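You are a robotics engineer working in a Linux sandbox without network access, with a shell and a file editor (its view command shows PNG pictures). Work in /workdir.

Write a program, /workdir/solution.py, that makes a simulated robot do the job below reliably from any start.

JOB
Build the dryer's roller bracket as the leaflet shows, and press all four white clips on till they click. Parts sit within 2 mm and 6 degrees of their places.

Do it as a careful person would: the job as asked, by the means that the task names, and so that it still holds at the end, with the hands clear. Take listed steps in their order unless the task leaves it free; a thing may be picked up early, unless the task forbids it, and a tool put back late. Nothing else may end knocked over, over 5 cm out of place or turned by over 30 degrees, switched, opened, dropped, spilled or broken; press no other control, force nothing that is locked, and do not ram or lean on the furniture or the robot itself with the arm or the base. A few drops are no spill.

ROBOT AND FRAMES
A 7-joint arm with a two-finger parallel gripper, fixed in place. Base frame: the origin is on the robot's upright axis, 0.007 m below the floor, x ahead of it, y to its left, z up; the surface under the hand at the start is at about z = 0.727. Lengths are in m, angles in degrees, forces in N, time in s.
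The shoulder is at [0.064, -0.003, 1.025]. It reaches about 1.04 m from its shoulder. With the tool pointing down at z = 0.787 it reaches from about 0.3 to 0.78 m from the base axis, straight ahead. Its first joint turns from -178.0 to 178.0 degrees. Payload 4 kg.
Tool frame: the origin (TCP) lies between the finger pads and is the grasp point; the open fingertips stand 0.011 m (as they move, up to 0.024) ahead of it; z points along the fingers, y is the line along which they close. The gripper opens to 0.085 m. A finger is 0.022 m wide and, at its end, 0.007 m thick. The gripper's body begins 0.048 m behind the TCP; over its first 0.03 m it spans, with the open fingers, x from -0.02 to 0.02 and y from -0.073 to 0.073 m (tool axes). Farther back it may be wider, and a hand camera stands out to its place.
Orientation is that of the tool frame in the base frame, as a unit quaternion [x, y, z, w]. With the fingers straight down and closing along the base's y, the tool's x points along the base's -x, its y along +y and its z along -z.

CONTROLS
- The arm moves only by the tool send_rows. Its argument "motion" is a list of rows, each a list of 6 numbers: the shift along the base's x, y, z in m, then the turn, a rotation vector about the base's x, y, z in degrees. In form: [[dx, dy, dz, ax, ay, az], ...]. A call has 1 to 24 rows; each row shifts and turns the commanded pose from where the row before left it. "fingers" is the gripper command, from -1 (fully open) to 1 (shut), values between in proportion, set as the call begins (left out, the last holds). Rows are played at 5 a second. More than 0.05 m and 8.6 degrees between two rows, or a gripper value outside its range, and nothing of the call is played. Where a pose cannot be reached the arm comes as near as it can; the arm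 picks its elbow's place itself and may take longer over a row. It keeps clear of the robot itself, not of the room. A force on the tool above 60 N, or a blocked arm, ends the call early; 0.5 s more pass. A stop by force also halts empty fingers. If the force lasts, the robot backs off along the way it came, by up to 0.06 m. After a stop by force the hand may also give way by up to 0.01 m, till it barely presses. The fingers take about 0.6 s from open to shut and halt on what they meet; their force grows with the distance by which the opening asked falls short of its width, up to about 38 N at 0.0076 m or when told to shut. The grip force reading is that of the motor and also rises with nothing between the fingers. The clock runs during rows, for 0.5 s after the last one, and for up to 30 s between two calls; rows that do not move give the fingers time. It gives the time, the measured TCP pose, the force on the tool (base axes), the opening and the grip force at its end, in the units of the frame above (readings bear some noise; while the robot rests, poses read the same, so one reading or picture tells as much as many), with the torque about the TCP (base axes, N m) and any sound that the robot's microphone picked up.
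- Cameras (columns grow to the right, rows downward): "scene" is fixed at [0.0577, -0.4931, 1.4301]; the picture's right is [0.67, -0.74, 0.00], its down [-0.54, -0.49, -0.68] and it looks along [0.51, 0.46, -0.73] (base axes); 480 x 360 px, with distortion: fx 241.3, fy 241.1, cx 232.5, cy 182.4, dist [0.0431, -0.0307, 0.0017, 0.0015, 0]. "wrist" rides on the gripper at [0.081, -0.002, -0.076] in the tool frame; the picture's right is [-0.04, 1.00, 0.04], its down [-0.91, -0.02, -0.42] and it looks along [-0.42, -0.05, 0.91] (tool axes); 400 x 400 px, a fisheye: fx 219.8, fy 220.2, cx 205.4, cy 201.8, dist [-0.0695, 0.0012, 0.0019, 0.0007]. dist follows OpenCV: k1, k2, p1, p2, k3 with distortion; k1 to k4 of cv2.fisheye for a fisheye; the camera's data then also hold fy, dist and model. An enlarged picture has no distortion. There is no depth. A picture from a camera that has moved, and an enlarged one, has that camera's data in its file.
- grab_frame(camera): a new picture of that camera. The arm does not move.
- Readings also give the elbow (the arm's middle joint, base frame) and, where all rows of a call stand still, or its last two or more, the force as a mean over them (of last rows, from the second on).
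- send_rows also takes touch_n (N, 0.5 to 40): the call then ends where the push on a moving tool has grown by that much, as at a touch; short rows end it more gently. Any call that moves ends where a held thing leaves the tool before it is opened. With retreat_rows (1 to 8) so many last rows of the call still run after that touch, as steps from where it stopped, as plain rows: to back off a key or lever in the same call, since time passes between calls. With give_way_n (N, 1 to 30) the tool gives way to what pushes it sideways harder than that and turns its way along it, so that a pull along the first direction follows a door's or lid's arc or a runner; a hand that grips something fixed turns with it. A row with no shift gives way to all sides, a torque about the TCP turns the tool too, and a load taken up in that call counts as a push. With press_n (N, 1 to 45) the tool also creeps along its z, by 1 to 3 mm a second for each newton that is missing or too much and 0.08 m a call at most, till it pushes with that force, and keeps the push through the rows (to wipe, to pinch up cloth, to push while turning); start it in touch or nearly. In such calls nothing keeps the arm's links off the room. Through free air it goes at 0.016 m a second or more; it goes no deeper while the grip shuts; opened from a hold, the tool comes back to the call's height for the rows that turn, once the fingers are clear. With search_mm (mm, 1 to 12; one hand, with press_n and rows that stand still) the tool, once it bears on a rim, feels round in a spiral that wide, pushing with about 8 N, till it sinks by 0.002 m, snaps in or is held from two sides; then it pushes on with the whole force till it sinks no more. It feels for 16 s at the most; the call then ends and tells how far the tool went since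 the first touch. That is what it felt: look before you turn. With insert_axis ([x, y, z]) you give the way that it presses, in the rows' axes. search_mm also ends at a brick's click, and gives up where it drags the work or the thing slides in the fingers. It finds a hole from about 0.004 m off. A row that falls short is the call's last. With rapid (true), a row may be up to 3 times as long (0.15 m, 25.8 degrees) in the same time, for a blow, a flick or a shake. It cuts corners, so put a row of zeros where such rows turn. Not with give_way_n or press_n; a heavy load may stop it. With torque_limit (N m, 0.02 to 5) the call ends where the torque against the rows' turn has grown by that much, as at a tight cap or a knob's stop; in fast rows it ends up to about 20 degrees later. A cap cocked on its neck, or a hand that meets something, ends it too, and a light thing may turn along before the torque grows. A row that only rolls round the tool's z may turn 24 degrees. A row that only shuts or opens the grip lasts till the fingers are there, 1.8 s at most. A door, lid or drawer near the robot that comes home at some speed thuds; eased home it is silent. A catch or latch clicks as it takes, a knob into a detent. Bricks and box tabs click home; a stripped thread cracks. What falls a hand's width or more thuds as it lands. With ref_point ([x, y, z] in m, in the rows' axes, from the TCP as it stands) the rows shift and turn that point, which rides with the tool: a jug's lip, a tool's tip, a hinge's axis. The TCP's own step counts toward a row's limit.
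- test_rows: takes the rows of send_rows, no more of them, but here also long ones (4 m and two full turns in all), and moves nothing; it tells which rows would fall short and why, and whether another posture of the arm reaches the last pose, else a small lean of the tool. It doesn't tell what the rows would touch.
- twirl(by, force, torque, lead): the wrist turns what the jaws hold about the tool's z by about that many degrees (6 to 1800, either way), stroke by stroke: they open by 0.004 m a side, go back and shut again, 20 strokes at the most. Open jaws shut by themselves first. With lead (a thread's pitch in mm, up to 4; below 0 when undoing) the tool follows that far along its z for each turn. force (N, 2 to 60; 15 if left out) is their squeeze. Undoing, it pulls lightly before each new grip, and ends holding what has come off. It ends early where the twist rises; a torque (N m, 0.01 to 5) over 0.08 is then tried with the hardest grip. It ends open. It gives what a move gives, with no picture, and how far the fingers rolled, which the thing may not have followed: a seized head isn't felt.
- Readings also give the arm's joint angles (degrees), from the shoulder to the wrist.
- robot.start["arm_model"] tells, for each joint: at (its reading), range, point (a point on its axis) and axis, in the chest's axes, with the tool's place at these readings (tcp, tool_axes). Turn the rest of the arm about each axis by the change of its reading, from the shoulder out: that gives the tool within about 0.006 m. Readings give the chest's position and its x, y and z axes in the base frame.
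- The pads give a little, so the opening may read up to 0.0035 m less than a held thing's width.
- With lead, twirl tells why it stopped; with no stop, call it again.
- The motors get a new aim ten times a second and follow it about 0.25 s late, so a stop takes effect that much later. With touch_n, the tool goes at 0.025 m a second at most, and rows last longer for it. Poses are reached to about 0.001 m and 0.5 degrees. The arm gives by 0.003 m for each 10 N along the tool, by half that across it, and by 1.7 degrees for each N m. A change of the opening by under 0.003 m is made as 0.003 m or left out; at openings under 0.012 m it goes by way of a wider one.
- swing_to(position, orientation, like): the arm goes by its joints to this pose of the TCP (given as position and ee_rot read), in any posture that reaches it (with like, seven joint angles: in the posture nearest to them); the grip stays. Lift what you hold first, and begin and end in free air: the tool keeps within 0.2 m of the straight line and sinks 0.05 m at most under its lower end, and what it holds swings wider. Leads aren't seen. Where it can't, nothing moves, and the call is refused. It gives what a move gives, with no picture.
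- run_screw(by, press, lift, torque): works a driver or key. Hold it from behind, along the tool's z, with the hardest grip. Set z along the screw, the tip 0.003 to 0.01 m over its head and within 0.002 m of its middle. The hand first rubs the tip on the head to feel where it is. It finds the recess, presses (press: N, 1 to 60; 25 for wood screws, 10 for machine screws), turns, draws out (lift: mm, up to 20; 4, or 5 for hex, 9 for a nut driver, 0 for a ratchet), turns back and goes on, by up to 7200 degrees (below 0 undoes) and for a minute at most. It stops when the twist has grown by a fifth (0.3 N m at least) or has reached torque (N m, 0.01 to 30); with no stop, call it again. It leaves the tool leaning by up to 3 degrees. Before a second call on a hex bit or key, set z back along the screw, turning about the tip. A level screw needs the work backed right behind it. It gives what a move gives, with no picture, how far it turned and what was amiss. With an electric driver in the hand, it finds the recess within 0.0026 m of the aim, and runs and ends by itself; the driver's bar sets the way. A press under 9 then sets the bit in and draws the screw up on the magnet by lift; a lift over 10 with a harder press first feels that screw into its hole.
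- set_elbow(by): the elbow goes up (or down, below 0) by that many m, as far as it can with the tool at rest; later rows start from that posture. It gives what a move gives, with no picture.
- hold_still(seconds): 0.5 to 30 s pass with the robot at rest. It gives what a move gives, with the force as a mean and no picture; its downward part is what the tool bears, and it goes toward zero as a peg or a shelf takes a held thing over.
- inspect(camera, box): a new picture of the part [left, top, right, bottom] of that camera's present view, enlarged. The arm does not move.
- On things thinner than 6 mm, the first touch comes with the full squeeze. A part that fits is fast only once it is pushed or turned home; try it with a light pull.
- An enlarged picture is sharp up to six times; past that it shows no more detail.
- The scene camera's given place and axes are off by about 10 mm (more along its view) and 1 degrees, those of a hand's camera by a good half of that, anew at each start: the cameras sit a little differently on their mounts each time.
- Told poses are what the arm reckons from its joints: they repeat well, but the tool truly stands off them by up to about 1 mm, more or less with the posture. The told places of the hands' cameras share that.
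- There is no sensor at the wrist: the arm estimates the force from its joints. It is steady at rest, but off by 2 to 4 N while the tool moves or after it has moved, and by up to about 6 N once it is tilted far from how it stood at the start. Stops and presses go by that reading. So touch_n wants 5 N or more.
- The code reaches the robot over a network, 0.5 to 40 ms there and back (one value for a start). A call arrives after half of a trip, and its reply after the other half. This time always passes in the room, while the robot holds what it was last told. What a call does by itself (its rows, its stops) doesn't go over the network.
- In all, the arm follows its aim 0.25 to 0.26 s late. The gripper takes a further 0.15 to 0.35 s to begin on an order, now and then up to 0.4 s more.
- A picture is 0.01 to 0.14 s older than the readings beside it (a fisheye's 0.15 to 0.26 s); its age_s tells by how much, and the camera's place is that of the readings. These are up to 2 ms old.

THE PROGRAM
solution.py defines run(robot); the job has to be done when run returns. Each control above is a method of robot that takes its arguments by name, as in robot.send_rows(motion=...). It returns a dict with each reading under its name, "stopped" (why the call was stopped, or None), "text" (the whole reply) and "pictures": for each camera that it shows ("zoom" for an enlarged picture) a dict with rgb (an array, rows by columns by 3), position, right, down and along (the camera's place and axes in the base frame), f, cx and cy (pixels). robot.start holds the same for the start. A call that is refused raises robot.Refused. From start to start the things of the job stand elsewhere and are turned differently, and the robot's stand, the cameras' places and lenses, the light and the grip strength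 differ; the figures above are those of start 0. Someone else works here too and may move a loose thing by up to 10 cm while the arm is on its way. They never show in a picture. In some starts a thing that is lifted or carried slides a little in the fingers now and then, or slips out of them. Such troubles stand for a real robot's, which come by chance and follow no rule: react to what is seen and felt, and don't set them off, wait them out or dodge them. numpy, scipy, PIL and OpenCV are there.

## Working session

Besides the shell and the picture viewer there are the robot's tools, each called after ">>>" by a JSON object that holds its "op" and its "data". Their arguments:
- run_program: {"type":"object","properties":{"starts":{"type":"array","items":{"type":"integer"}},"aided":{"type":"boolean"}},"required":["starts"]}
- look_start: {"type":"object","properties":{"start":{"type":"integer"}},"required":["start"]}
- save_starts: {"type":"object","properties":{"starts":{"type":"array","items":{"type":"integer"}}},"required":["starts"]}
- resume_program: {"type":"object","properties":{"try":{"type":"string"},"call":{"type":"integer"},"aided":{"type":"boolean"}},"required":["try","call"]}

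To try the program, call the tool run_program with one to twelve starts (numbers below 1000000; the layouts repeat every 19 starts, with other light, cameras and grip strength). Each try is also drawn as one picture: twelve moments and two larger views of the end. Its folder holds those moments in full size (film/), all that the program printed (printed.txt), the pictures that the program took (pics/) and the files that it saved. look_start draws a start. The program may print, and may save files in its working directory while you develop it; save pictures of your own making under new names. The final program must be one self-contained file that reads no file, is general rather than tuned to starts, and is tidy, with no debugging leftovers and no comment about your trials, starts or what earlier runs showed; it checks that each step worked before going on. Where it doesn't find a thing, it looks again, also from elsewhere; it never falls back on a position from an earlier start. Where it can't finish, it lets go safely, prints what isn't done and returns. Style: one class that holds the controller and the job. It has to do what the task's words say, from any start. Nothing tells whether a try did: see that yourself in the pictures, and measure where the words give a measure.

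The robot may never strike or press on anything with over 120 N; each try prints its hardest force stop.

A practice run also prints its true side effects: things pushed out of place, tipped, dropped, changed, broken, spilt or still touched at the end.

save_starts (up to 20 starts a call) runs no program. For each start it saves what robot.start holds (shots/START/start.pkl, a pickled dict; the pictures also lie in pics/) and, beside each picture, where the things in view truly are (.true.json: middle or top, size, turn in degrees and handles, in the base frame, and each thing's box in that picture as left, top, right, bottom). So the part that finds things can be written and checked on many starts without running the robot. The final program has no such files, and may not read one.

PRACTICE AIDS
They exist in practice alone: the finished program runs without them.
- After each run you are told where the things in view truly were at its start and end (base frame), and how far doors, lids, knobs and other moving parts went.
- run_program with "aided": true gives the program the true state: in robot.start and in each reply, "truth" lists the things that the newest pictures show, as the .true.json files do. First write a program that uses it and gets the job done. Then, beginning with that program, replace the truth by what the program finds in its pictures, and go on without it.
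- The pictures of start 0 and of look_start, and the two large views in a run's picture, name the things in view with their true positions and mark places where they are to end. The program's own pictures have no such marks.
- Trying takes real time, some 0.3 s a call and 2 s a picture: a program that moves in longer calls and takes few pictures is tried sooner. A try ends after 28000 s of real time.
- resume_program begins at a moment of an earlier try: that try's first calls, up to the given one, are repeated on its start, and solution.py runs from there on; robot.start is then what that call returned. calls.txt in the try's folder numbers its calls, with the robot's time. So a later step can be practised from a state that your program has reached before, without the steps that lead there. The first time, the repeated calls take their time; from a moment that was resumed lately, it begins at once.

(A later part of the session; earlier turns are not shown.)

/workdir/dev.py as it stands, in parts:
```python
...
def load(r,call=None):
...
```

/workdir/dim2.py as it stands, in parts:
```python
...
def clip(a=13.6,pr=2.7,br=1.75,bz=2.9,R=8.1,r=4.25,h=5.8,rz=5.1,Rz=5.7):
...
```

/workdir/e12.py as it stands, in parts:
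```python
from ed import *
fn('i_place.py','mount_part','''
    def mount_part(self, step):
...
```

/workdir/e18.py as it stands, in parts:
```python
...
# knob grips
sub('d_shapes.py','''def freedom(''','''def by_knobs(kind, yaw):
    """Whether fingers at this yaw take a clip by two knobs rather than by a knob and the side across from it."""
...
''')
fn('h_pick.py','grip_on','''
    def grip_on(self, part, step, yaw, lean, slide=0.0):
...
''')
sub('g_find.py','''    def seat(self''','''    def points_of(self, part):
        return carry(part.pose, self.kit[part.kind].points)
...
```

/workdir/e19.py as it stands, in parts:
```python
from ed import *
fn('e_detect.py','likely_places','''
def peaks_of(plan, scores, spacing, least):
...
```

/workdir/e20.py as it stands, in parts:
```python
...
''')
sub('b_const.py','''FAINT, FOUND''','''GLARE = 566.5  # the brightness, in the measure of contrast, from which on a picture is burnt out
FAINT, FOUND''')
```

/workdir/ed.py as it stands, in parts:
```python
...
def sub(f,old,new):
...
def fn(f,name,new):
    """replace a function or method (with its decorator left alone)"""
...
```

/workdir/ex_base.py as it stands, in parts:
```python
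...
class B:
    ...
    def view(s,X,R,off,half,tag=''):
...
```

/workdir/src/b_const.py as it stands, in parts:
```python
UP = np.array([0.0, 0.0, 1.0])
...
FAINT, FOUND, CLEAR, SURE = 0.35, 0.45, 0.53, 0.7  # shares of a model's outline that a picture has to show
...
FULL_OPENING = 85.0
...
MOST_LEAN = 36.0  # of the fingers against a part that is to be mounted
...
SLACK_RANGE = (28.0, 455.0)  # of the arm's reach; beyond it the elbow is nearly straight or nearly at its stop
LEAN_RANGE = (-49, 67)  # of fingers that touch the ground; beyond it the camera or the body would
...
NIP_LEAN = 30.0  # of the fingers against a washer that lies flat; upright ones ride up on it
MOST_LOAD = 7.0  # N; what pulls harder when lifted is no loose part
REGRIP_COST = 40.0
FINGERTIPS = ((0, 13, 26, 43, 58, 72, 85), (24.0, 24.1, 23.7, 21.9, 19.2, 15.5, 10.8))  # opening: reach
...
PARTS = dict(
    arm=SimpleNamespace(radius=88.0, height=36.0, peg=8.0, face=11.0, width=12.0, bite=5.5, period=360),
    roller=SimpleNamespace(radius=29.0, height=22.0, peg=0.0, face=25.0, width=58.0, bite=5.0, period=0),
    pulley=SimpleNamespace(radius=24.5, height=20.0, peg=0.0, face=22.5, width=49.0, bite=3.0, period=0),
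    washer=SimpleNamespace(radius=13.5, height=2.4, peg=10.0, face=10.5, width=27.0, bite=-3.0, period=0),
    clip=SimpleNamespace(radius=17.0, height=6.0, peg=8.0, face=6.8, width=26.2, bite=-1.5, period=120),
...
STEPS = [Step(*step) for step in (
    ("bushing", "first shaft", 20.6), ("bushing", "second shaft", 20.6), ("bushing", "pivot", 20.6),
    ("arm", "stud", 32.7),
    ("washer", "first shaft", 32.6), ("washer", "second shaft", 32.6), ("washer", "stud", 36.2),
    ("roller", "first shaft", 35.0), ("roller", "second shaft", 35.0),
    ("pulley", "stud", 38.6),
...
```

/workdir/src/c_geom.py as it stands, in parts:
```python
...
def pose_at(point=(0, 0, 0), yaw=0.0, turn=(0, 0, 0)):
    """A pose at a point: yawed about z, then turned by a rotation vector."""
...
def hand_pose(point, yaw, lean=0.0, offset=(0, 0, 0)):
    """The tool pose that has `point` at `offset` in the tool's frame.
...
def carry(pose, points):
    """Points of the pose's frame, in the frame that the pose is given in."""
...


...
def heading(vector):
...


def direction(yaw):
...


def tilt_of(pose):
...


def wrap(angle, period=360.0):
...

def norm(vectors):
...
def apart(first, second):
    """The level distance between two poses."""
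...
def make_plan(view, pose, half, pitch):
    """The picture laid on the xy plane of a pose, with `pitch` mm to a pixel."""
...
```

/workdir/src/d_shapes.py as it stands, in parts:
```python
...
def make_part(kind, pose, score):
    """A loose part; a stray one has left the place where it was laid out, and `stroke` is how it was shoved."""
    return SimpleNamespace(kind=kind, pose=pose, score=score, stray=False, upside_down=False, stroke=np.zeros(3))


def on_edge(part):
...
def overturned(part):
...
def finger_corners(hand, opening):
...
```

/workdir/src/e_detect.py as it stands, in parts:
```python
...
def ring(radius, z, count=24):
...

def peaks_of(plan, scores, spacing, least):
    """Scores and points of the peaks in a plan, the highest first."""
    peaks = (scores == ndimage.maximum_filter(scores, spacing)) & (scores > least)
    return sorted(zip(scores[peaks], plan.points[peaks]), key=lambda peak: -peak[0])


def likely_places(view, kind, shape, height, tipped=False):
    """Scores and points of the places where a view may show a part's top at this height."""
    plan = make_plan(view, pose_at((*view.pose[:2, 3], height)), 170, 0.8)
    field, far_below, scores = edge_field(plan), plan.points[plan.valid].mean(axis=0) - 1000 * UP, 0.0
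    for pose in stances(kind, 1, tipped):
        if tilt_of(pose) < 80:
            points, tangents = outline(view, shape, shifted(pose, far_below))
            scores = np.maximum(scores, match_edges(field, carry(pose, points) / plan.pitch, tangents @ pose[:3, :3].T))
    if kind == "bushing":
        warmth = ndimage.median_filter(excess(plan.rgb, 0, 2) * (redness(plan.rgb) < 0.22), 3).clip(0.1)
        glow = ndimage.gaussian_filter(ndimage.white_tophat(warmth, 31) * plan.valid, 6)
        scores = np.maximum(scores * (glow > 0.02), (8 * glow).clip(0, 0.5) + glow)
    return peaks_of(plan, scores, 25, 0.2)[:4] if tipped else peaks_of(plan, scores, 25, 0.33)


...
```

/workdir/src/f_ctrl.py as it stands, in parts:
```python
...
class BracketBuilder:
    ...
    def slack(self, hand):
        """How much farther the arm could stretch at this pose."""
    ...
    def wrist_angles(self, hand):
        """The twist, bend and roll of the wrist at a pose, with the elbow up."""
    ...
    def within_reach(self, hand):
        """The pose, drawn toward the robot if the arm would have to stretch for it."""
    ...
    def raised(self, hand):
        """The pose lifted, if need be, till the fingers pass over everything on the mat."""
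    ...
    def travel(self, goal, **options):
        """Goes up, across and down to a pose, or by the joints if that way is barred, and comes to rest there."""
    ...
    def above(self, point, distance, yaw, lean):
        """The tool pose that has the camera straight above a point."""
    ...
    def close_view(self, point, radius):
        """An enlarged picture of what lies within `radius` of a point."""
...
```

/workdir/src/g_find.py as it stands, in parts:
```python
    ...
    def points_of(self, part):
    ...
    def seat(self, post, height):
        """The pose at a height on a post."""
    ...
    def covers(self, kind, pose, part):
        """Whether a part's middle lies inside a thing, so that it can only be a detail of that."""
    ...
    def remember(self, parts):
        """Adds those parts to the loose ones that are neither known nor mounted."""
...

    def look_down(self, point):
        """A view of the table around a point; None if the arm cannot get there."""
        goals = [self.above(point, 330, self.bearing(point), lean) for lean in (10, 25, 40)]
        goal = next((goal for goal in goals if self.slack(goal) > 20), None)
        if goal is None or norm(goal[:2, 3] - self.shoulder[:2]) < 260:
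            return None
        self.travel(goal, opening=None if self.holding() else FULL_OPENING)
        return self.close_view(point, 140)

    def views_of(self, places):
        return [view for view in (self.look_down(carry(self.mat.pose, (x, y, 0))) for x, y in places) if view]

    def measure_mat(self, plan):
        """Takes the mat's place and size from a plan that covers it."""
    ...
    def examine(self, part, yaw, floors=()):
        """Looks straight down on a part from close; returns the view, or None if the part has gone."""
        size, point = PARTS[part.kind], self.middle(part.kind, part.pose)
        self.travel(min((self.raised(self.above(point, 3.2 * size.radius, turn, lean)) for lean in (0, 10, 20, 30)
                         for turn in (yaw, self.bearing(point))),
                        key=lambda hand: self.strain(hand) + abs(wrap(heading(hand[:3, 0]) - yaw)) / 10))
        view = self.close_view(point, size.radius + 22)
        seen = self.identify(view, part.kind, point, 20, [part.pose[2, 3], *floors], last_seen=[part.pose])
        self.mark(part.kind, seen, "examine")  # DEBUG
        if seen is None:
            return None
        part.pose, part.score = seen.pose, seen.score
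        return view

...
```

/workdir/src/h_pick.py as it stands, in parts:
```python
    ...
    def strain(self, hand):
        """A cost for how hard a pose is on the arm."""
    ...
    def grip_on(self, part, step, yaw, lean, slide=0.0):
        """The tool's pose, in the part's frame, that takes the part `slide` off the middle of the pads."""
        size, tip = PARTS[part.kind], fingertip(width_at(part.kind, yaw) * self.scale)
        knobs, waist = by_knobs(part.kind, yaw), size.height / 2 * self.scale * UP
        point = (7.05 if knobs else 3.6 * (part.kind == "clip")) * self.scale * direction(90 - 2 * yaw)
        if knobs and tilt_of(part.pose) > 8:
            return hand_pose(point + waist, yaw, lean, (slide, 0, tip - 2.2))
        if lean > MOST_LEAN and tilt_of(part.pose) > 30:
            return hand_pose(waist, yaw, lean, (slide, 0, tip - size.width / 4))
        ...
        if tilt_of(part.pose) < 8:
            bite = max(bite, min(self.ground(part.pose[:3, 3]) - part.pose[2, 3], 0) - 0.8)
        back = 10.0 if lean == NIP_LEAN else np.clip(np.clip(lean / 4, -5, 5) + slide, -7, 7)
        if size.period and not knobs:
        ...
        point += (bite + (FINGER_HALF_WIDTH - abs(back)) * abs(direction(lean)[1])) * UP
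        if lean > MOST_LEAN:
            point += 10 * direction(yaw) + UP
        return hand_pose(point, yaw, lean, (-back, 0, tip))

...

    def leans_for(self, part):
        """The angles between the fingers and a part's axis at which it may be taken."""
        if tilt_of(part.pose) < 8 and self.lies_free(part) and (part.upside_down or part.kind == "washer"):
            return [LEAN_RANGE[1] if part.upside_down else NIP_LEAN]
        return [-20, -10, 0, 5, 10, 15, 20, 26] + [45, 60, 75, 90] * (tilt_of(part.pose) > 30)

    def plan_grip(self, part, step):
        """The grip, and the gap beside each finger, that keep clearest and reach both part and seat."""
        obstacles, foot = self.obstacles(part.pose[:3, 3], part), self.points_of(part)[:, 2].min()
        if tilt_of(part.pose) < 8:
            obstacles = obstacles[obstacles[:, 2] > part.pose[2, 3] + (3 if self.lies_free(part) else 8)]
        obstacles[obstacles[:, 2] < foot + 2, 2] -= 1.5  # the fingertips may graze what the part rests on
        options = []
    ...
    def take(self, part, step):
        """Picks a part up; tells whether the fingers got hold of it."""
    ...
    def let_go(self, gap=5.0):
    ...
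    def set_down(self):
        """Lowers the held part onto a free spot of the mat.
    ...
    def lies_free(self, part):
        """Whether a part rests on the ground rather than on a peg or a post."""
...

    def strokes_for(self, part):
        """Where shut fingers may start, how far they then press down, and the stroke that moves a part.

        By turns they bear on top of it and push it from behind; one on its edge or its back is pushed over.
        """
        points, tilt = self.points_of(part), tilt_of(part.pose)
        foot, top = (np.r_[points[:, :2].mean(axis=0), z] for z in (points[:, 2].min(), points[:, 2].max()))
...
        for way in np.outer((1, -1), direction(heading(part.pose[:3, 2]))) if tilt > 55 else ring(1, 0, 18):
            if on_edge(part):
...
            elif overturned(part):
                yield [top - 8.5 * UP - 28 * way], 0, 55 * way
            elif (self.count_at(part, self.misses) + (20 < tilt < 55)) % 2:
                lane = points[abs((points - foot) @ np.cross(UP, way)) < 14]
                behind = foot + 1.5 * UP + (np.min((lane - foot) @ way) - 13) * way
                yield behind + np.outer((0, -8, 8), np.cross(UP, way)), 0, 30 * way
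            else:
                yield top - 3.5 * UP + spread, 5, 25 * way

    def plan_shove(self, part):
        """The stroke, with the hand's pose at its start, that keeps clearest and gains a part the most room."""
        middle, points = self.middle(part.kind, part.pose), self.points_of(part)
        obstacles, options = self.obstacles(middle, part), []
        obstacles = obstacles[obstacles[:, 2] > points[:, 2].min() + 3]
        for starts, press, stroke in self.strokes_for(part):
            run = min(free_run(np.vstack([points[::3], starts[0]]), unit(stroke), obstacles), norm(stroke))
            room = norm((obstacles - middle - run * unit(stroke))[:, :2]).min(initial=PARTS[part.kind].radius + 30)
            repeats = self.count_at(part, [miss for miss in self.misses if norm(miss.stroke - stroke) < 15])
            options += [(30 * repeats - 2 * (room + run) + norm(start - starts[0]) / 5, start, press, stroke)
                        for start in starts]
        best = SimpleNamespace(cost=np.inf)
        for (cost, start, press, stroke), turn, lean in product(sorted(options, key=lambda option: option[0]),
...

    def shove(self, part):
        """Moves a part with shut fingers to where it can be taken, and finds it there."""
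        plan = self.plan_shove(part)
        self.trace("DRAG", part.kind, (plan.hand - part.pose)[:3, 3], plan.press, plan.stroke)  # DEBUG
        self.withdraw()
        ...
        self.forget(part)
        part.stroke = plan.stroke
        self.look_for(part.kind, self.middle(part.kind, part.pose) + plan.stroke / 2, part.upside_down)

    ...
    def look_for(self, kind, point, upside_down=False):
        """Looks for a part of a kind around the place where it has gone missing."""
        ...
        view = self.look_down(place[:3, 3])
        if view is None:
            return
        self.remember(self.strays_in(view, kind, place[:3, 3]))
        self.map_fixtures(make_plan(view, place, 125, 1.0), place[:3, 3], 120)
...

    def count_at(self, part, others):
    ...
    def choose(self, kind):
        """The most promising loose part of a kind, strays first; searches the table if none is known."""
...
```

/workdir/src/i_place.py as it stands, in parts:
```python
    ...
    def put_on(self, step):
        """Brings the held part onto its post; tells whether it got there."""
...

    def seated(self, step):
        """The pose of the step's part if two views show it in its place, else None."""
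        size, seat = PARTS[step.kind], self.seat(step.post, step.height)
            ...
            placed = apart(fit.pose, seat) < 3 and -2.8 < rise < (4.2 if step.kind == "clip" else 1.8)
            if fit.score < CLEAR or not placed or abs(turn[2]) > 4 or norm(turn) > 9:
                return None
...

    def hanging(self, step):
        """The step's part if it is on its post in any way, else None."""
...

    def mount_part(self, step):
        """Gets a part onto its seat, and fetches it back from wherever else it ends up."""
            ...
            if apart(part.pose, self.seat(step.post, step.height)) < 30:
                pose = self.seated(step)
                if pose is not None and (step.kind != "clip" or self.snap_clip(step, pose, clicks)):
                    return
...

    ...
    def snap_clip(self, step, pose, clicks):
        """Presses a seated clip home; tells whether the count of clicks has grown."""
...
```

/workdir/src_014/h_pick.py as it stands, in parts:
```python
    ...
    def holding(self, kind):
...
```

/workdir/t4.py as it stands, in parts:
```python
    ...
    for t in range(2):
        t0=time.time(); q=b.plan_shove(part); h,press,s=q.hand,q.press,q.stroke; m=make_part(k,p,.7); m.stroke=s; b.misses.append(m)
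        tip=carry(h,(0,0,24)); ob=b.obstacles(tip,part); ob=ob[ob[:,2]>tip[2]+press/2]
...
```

View /workdir/v/m.png

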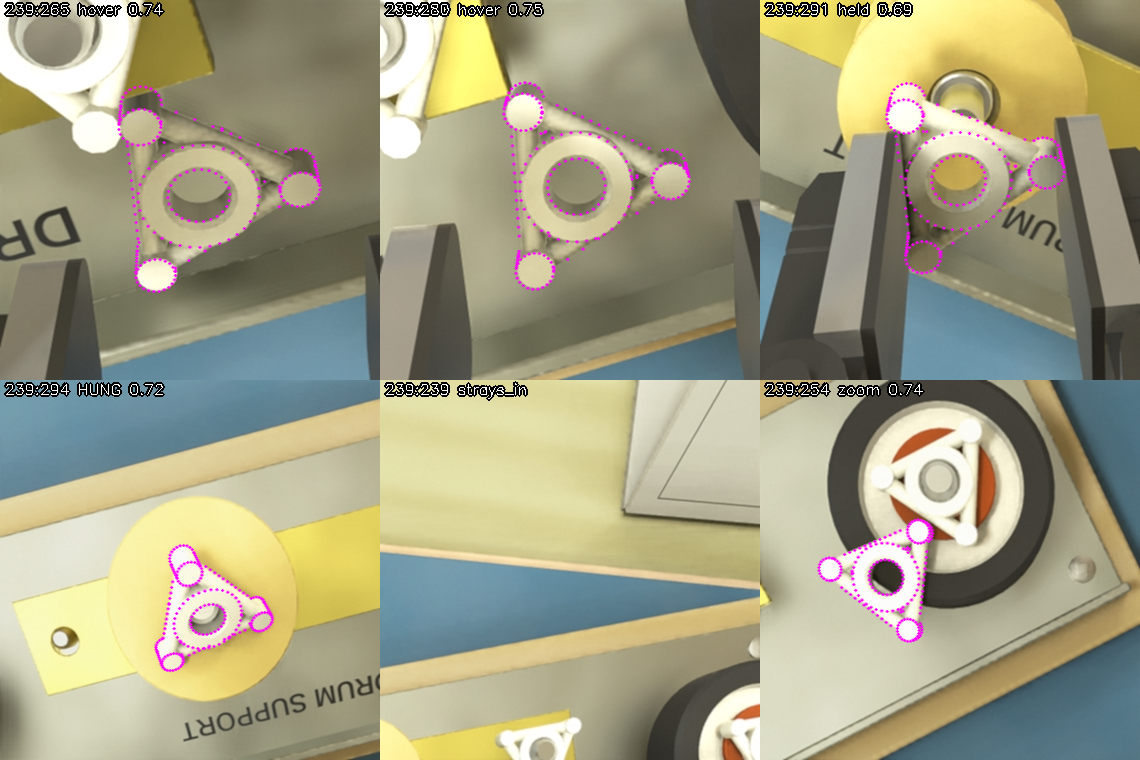

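```bash
cd /workdir && cat > e21.py <<'EOF'
from ed import *
# far parts
fn('h_pick.py','leans_for','''
    def leans_for(self, part):
        """The angles between the fingers and a part's axis at which it may be taken."""
        far = self.slack(hand_pose(part.pose[:3, 3], self.bearing(part.pose[:3, 3]), 26)) < SLACK_RANGE[0]
        steep = [35, 45, 60, 75, 90] if tilt_of(part.pose) > 30 else [35, 45, 55] * int(far)
        if tilt_of(part.pose) < 8 and self.lies_free(part):
            if part.upside_down:
                return [LEAN_RANGE[1]]
            if part.kind == "washer":
                return [NIP_LEAN] + steep
        return [-20, -10, 0, 5, 10, 15, 20, 26] + steep
''')
sub('h_pick.py','''        back = 10.0 if lean == NIP_LEAN else''','''        back = 10.0 if lean >= NIP_LEAN and part.kind == "washer" else''')
sub('h_pick.py','''        if lean > MOST_LEAN:
            point += 10''','''        if lean > MOST_LEAN and part.kind != "washer":
            point += 10''')
sub('g_find.py','''        self.travel(min((self.raised(self.above(point, 3.2 * size.radius, turn, lean)) for lean in (0, 10, 20, 30)
                         for turn in (yaw, self.bearing(point))),
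                        key=lambda hand: self.strain(hand) + abs(wrap(heading(hand[:3, 0]) - yaw)) / 10))
''','''        hand = min((self.raised(self.above(point, 3.2 * size.radius, turn, lean))
                    for lean in range(-20, 41, 10) for turn in (yaw, self.bearing(point))),
                   key=lambda hand: self.strain(hand) + abs(wrap(heading(hand[:3, 0]) - yaw)) / 10)
        self.travel(self.within_reach(hand))
''')
# looking down from wherever the arm can
fn('g_find.py','look_down','''
    def look_down(self, point):
        """A view of the table around a point, from as nearly above it as the arm can get."""
        bearing = self.bearing(point)
        below = point + max(330 - norm((point - self.shoulder)[:2]), 0) * direction(bearing)
        goals = [self.above(below, 330, bearing, lean) for lean in (10, 25, 40)]
        goal = next((goal for goal in goals if self.slack(goal) > 20), self.within_reach(goals[-1]))
        self.travel(goal, opening=None if self.holding() else FULL_OPENING)
        return self.close_view(point, 140)
''')
fn('g_find.py','views_of','''
    def views_of(self, places):
        return [self.look_down(carry(self.mat.pose, (x, y, 0))) for x, y in places]
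''')
sub('h_pick.py','''        if view is None:
            return
        self.remember(self.strays_in''','''        self.remember(self.strays_in''')
sub('e_detect.py','''def peaks_of(''','''def plan_under(view, height, pitch):
    """The plan of what a view shows at some height."""
    ray = view.pose[:3, :3] @ np.r_[(np.array(view.rgb.shape[1::-1]) / 2 - view.centre) / view.focal, 1]
    return make_plan(view, pose_at(view.pose[:3, 3] + ray * (height - view.pose[2, 3]) / ray[2]), 170, pitch)


def peaks_of(''')
s=open('src/e_detect.py').read().replace('make_plan(view, pose_at((*view.pose[:2, 3], height)), 170, ','plan_under(view, height, '); open('src/e_detect.py','w').write(s)
# both kinds of shove compete
fn('h_pick.py','strokes_for','''
    def strokes_for(self, part):
        """Where shut fingers may start, how far they then press down, and the stroke that moves a part.

        They bear on top of it or push it from behind; one on its edge or its back is pushed over.
        """
        points, steep = self.points_of(part), tilt_of(part.pose) > 55
        foot, top = (np.r_[points[:, :2].mean(axis=0), z] for z in (points[:, 2].min(), points[:, 2].max()))
        spread = np.vstack([(0, 0, 0), ring(min(0.9 * PARTS[part.kind].radius, 16), 0, 12)])
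        for way in np.outer((1, -1), direction(heading(part.pose[:3, 2]))) if steep else ring(1, 0, 18):
            if on_edge(part):
                yield [top - 6 * UP - 16 * way], 0, 25 * way
            elif overturned(part):
                yield [top - 8.5 * UP - 28 * way], 0, 55 * way
            else:
                lane = points[abs((points - foot) @ np.cross(UP, way)) < 14]
                behind = foot + 1.5 * UP + (np.min((lane - foot) @ way) - 13) * way
                yield behind + np.outer((0, -8, 8), np.cross(UP, way)), 0, 30 * way
                yield top - 3.5 * UP + spread, 5, 25 * way
''')
sub('h_pick.py','''            repeats = self.count_at(part, [miss for miss in self.misses if norm(miss.stroke - stroke) < 15])
            options += [(30 * repeats - 2 * (room + run) + norm(start - starts[0]) / 5, start, press, stroke)
                        for start in starts]
''','''            cost = 40 * bool(press and 20 < tilt_of(part.pose) < 55) - 2 * (room + run)
            cost += sum(40 if norm(old.stroke - stroke) < 15 else 20 for old in tried if old.press == press)
            options += [(cost + norm(start - starts[0]) / 5, start, press, stroke) for start in starts]
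''')
sub('h_pick.py','''        for starts, press, stroke in self.strokes_for(part):
''','''        tried = [miss.shove for miss in self.misses if miss.shove and self.covers(miss.kind, miss.pose, part)]
        for starts, press, stroke in self.strokes_for(part):
''')
sub('h_pick.py','''that keeps clearest and gains a part the most room."""''','''that keeps clearest and gains a part the most room.

        Strokes like those that left it where it was count against, as does bearing on a part that leans.
        """''')
sub('h_pick.py','''        part.stroke = plan.stroke
''','')
sub('h_pick.py','''        plan = self.plan_shove(part)
''','''        plan = part.shove = self.plan_shove(part)
''')
sub('d_shapes.py','''and `stroke` is how it was shoved."""''','''and `shove` is how it was last shoved."""''')
sub('d_shapes.py','stroke=np.zeros(3))','shove=None)')
# felt on
sub('i_place.py','''    def seated(self, step):
        """The pose of the step's part if two views show it in its place, else None."""''','''    def seated(self, step, least_score):
        """The pose of the step's part if two views show it in its place, else None."""''')
sub('i_place.py','fit.score < CLEAR or not placed','fit.score < least_score or not placed')
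fn('i_place.py','mount_part','''
    def finish_step(self, step, felt_on, clicks):
        """Checks a part that was let go at its post, and presses it home if it is a clip.

        Returns whether that completes the step and, if not, the part if it has to come off again.
        A part that was felt to go on counts as seated unless it is seen to lie otherwise.
        """
        pose = self.seated(step, FAINT if felt_on else CLEAR)
        if pose is None:
            stuck = self.hanging(step)
            if stuck or not felt_on:
                return False, stuck
            pose = self.seat(step.post, step.height)
        if step.kind != "clip" or self.snap_clip(step, pose, clicks):
            return True, None
        stuck = make_part(step.kind, pose, FOUND)
        stuck.upside_down = True  # a clip clicks only with its right face up
        return False, stuck

    def mount_part(self, step):
        """Gets a part onto its seat, and fetches it back from wherever else it ends up."""
        stuck, clicks = None, self.clicks
        self.misses, self.unseen = [], []
        for _ in range(MOST_ATTEMPTS):
            self.trace("=====", tuple(step))  # DEBUG
            part, stuck = stuck or self.choose(step.kind), None
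            taken, felt_on = self.take(part, step), False
            if taken:
                on_post = self.put_on(step)
                if not on_post and self.holding():
                    self.set_down()
                part.pose = self.held.hand @ np.linalg.inv(self.held.grip)
                felt_on = on_post and self.holding() and (part.pose - self.seat(step.post, step.height))[2, 3] < 4.5
                self.trace("felt", felt_on, (part.pose - self.seat(step.post, step.height))[2, 3])  # DEBUG
                self.let_go()
            else:
                self.misses.append(part)
            if apart(part.pose, self.seat(step.post, step.height)) < 30:
                complete, stuck = self.finish_step(step, felt_on, clicks)
                if complete:
                    return
            if taken and not stuck:
                self.look_for(step.kind, part.pose[:3, 3], step.kind == "clip" and tilt_of(part.pose) > 100)
        raise RuntimeError(f"the {step.kind} would not go on")
''')
sub('i_place.py','''                pose = self.seated(step)
        if self.clicks''','''                pose = self.seated(step, FAINT)
        if self.clicks''')
sub('b_const.py','''REGRIP_COST''','''MOST_ATTEMPTS = 30  # at one part
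REGRIP_COST''')
EOF
python3 e21.py && sed -i 's/m.stroke=s/m.shove=q/' t4.py && python3 t4.py | cut -c1-130 && cat > t10.py <<'EOF'
from dev import *
L,b,V=load('041_start216',50); b.misses=[]; b.loose=[]
for kind,z,step in (('bushing',0,0),('washer',0,4),('clip',0,12),('roller',0,7),('pulley',0,9)):
  for r in (270,330,820,890,930):
    p=make_part(kind,pose_at(np.r_[(b.shoulder+r*direction(42))[:2],727.2],17),.9); b.loose=[p]; g=b.plan_grip(p,STEPS[step]); h=p.pose@g.grip
    print(kind,r,round(g.cost),round(180-tilt_of(h)),round(b.slack(h)),np.round(b.wrist_angles(h)),'corner',round(finger_corners(g.grip,g.width)[:,2].min(),1))
EOF
python3 t10.py; grep -h -A1 -B3 'HUNG.*NONE' runs/0[234]*/log.txt | grep -B1 -A2 'lowered' | cut -c1-100 | head -20
```

```text
037_start216 132 at [ 87.13 -16.75  19.85] tilt 0 axis [0. 0. 1.] 141.98050896024355 122.8649771311434 28.41206577956172 3 4.99999
   tip [ 82.56 -32.25  22.16] yaw 48 lean 0 5 stroke [  1.56 -24.95   0.  ] crowd 2 1.5
   tip [ 82.56 -32.25  22.16] yaw 48 lean 0 5 stroke [  1.56 -24.95   0.  ] crowd 2 1.5
037_start18 146 at [-96.75 -64.35   7.14] tilt 49 axis [-0.37 -0.66  0.66] 111.6757305875731 63.06423680604738 28.927033423292766 
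   tip [-97.94 -66.48  20.16] yaw 95 lean 0 5 stroke [ -7.33 -23.9    0.  ] crowd 0 4.5
   tip [-124.75  -81.17    1.26] yaw 158 lean 0 0 stroke [29.24  6.73  0.  ] crowd 0 6.5
037_start239 119 at [-68.55  33.38  26.81] tilt 35 axis [ 0.29 -0.49  0.82] 59.30198534302493 48.93563397973427 25.362660747765744
   tip [-36.46  28.27  22.71] yaw -177 lean 0 0 stroke [-29.64  -4.61   0.  ] crowd 0 1.0
   tip [-66.52  57.47  22.71] yaw 180 lean 0 0 stroke [-10.83 -27.98   0.  ] crowd 0 0.9
037_start239 127 at [-73.18  25.56  21.17] tilt 0 axis [0. 0. 1.] 66.44530601536037 60.975052713821945 29.041214596678333 3 4.9999
   tip [-73.18  25.56  23.56] yaw -140 lean 0 5 stroke [24.53 -4.84  0.  ] crowd 0 0.5
   tip [-49.76  29.2   22.72] yaw -178 lean 0 0 stroke [-29.64  -4.61   0.  ] crowd 0 0.9
037_start239 133 at [-87.62  26.86  20.84] tilt 0 axis [0. 0. 1.] 89.44055079892023 88.5455059479392 25.362660747765744 3 4.999999
   tip [-72.88  21.15  23.22] yaw -80 lean 0 5 stroke [24.53 -4.84  0.  ] crowd 0 1.2
   tip [-72.88  21.15  23.22] yaw -80 lean 0 5 stroke [24.53 -4.84  0.  ] crowd 0 1.4
bushing 270 3 10 408 [-2. 24.  2.] corner 2.0
bushing 330 0 0 403 [-0. 15.  5.] corner 2.0
bushing 820 6 20 24 [ 2. 55.  7.] corner 2.0
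bushing 890 25 35 31 [ 6. 35. 10.] corner 2.0
bushing 930 54 45 24 [11. 24. 15.] corner 3.0
washer 270 46 30 369 [ -31.   41. -166.] corner -1.9
washer 330 32 30 345 [ -39.   41. -159.] corner -1.9
washer 820 13 30 72 [ 6. 30. 11.] corner -1.9
washer 890 18 35 27 [ 6. 36. 10.] corner -1.9
washer 930 54 45 30 [13. 22. 16.] corner -1.9
clip 270 5 10 409 [  9.  23. -12.] corner -1.5
clip 330 1 0 402 [ -0.  15. -26.] corner -1.5
clip 820 15 20 17 [ 2. 57.  7.] corner -1.5
clip 890 24 35 24 [ 6. 37. 10.] corner -1.5
clip 930 62 45 17 [10. 27. 14.] corner -0.5
roller 270 3 10 409 [-2. 24.  2.] corner 5.0
roller 330 0 0 403 [-0. 15.  5.] corner 5.0
roller 820 6 20 22 [ 2. 55.  7.] corner 5.0
roller 890 18 35 29 [ 6. 35. 10.] corner 5.0
roller 930 55 45 22 [11. 25. 14.] corner 6.0
pulley 270 3 10 409 [-2. 24.  2.] corner 3.0
pulley 330 0 0 403 [-0. 15.  5.] corner 3.0
pulley 820 6 20 23 [ 2. 55.  7.] corner 3.0
pulley 890 18 35 30 [ 6. 35. 10.] corner 3.0
pulley 930 54 45 23 [11. 25. 15.] corner 4.0
```

```bash
cd /workdir && ls && python3 build.py && wc -l solution.py src/*.py && cat build.py st.py && ls runs | tail -5
```

```text
M0.npy
aim0.py
aim1.py
body.py
build.py
cal0.py
cal1.py
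col0.py
dbg.py
det0.py
det1.py
det2.py
dev.py
dim0.py
dim1.py
dim2.py
e1.py
e10.py
e11.py
e12.py
e13.py
e14.py
e15.py
e16.py
e17.py
e18.py
e19.py
e2.py
e20.py
e21.py
e3.py
e4.py
e5.py
e6.py
e7.py
e8.py
e9.py
ed.py
ex_base.py
j.py
jt.py
lg.py
lst.py
m0.npy
mont.py
pics
pv.py
res.py
runs
sh2.py
shots
show.py
solution.py
src
src_014
src_016
src_022
src_035
src_037
st.py
start0
summ.py
t1.py
t10.py
t2.py
t3.py
t4.py
t5.py
t6.py
t7.py
t8.py
t9.py
t_clip.py
t_col.py
t_pul.py
t_red.py
t_tip.py
v
x_collect.py
x_drop.py
x_res.py
x_t.py
1802 lines
  1802 solution.py
    19 src/a_head.py
    72 src/b_const.py
   374 src/c_geom.py
   146 src/d_shapes.py
   136 src/e_detect.py
   245 src/f_ctrl.py
   213 src/g_find.py
   359 src/h_pick.py
   195 src/i_place.py
  3561 total
"""python3 build.py [final | extra_file] : joins src/* into solution.py; lines ending in '# DEBUG' and dbg.py are left out of the final one"""
import glob,sys
src=''.join(open(f).read() for f in sorted(glob.glob('/workdir/src/[a-y]_*.py')))
if sys.argv[1:]==['final']:
    src=''.join(l for l in src.splitlines(True) if '# DEBUG' not in l)
else:
    src+='\n'+open('/workdir/dbg.py').read()+''.join(open(f).read() for f in sys.argv[1:])
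compile(src,'solution.py','exec'); open('/workdir/solution.py','w').write(src); print(len(src.splitlines()),'lines')
"""st.py GLOB: one short string per step. X drop, f found/F none, e/E examine, h/H hover, c/C closed, S setdown, D drag, U hung, V survey, s/Z seated, p/P post"""
import re,sys,glob
for r in sorted(glob.glob('runs/'+sys.argv[1])):
    out=[];last=None
    for l in open(r+'/log.txt'):
        m=re.match(r'\[(\d+) \d+s p(-?\d+)\] (.*)',l)
        if not m:
            if 'Error' in l and not l.startswith(' '): out.append(['',l.strip()])
            continue
        t=m[3]; w=t.split(); n=[float(x) for x in re.findall(r'-?\d+\.?\d*',t)]; c=''
        if w[0]=='=====':
            if t!=last: out.append([f"{w[1][2:5]}@{m[1]}",''])
            else: c='|'
            last=t
        elif w[0]=='TESTDROP': c='X'+w[2]
        elif w[0] in('found','examine'): c=w[0][0].upper() if 'NONE' in t else ('(%d)'%n[-1] if w[0]=='examine' and n[-1]>12 else '')
        elif w[0]=='hover': c='H'*(n[0]<.35 or n[-1]>1.5)
        elif w[0]=='closed': c='c' if -4.5<n[0]<3 else 'C'
        elif w[0]=='seated': c='Z'*(n[0]<.53 or abs(n[3]-.3)>1.5+2.4*(w[1]=='clip'))
        elif w[0]=='post': c='P'*(n[0]<.35 or n[-1]>1.2)
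        elif w[0]=='HUNG': c='U'*('NONE' not in t)
        else: c=dict(SETDOWN='S',DRAG='D',loose='V').get(w[0],'')
        if out: out[-1][1]+=c
    print('##',r[5:],len(out),'steps;',*[f'{a}:{b}' for a,b in out if not re.fullmatch(r'c(X\dZ?E?(\|c)?)?',b)])
041_start18
041_start205
041_start216
041_start239
041_start256
```

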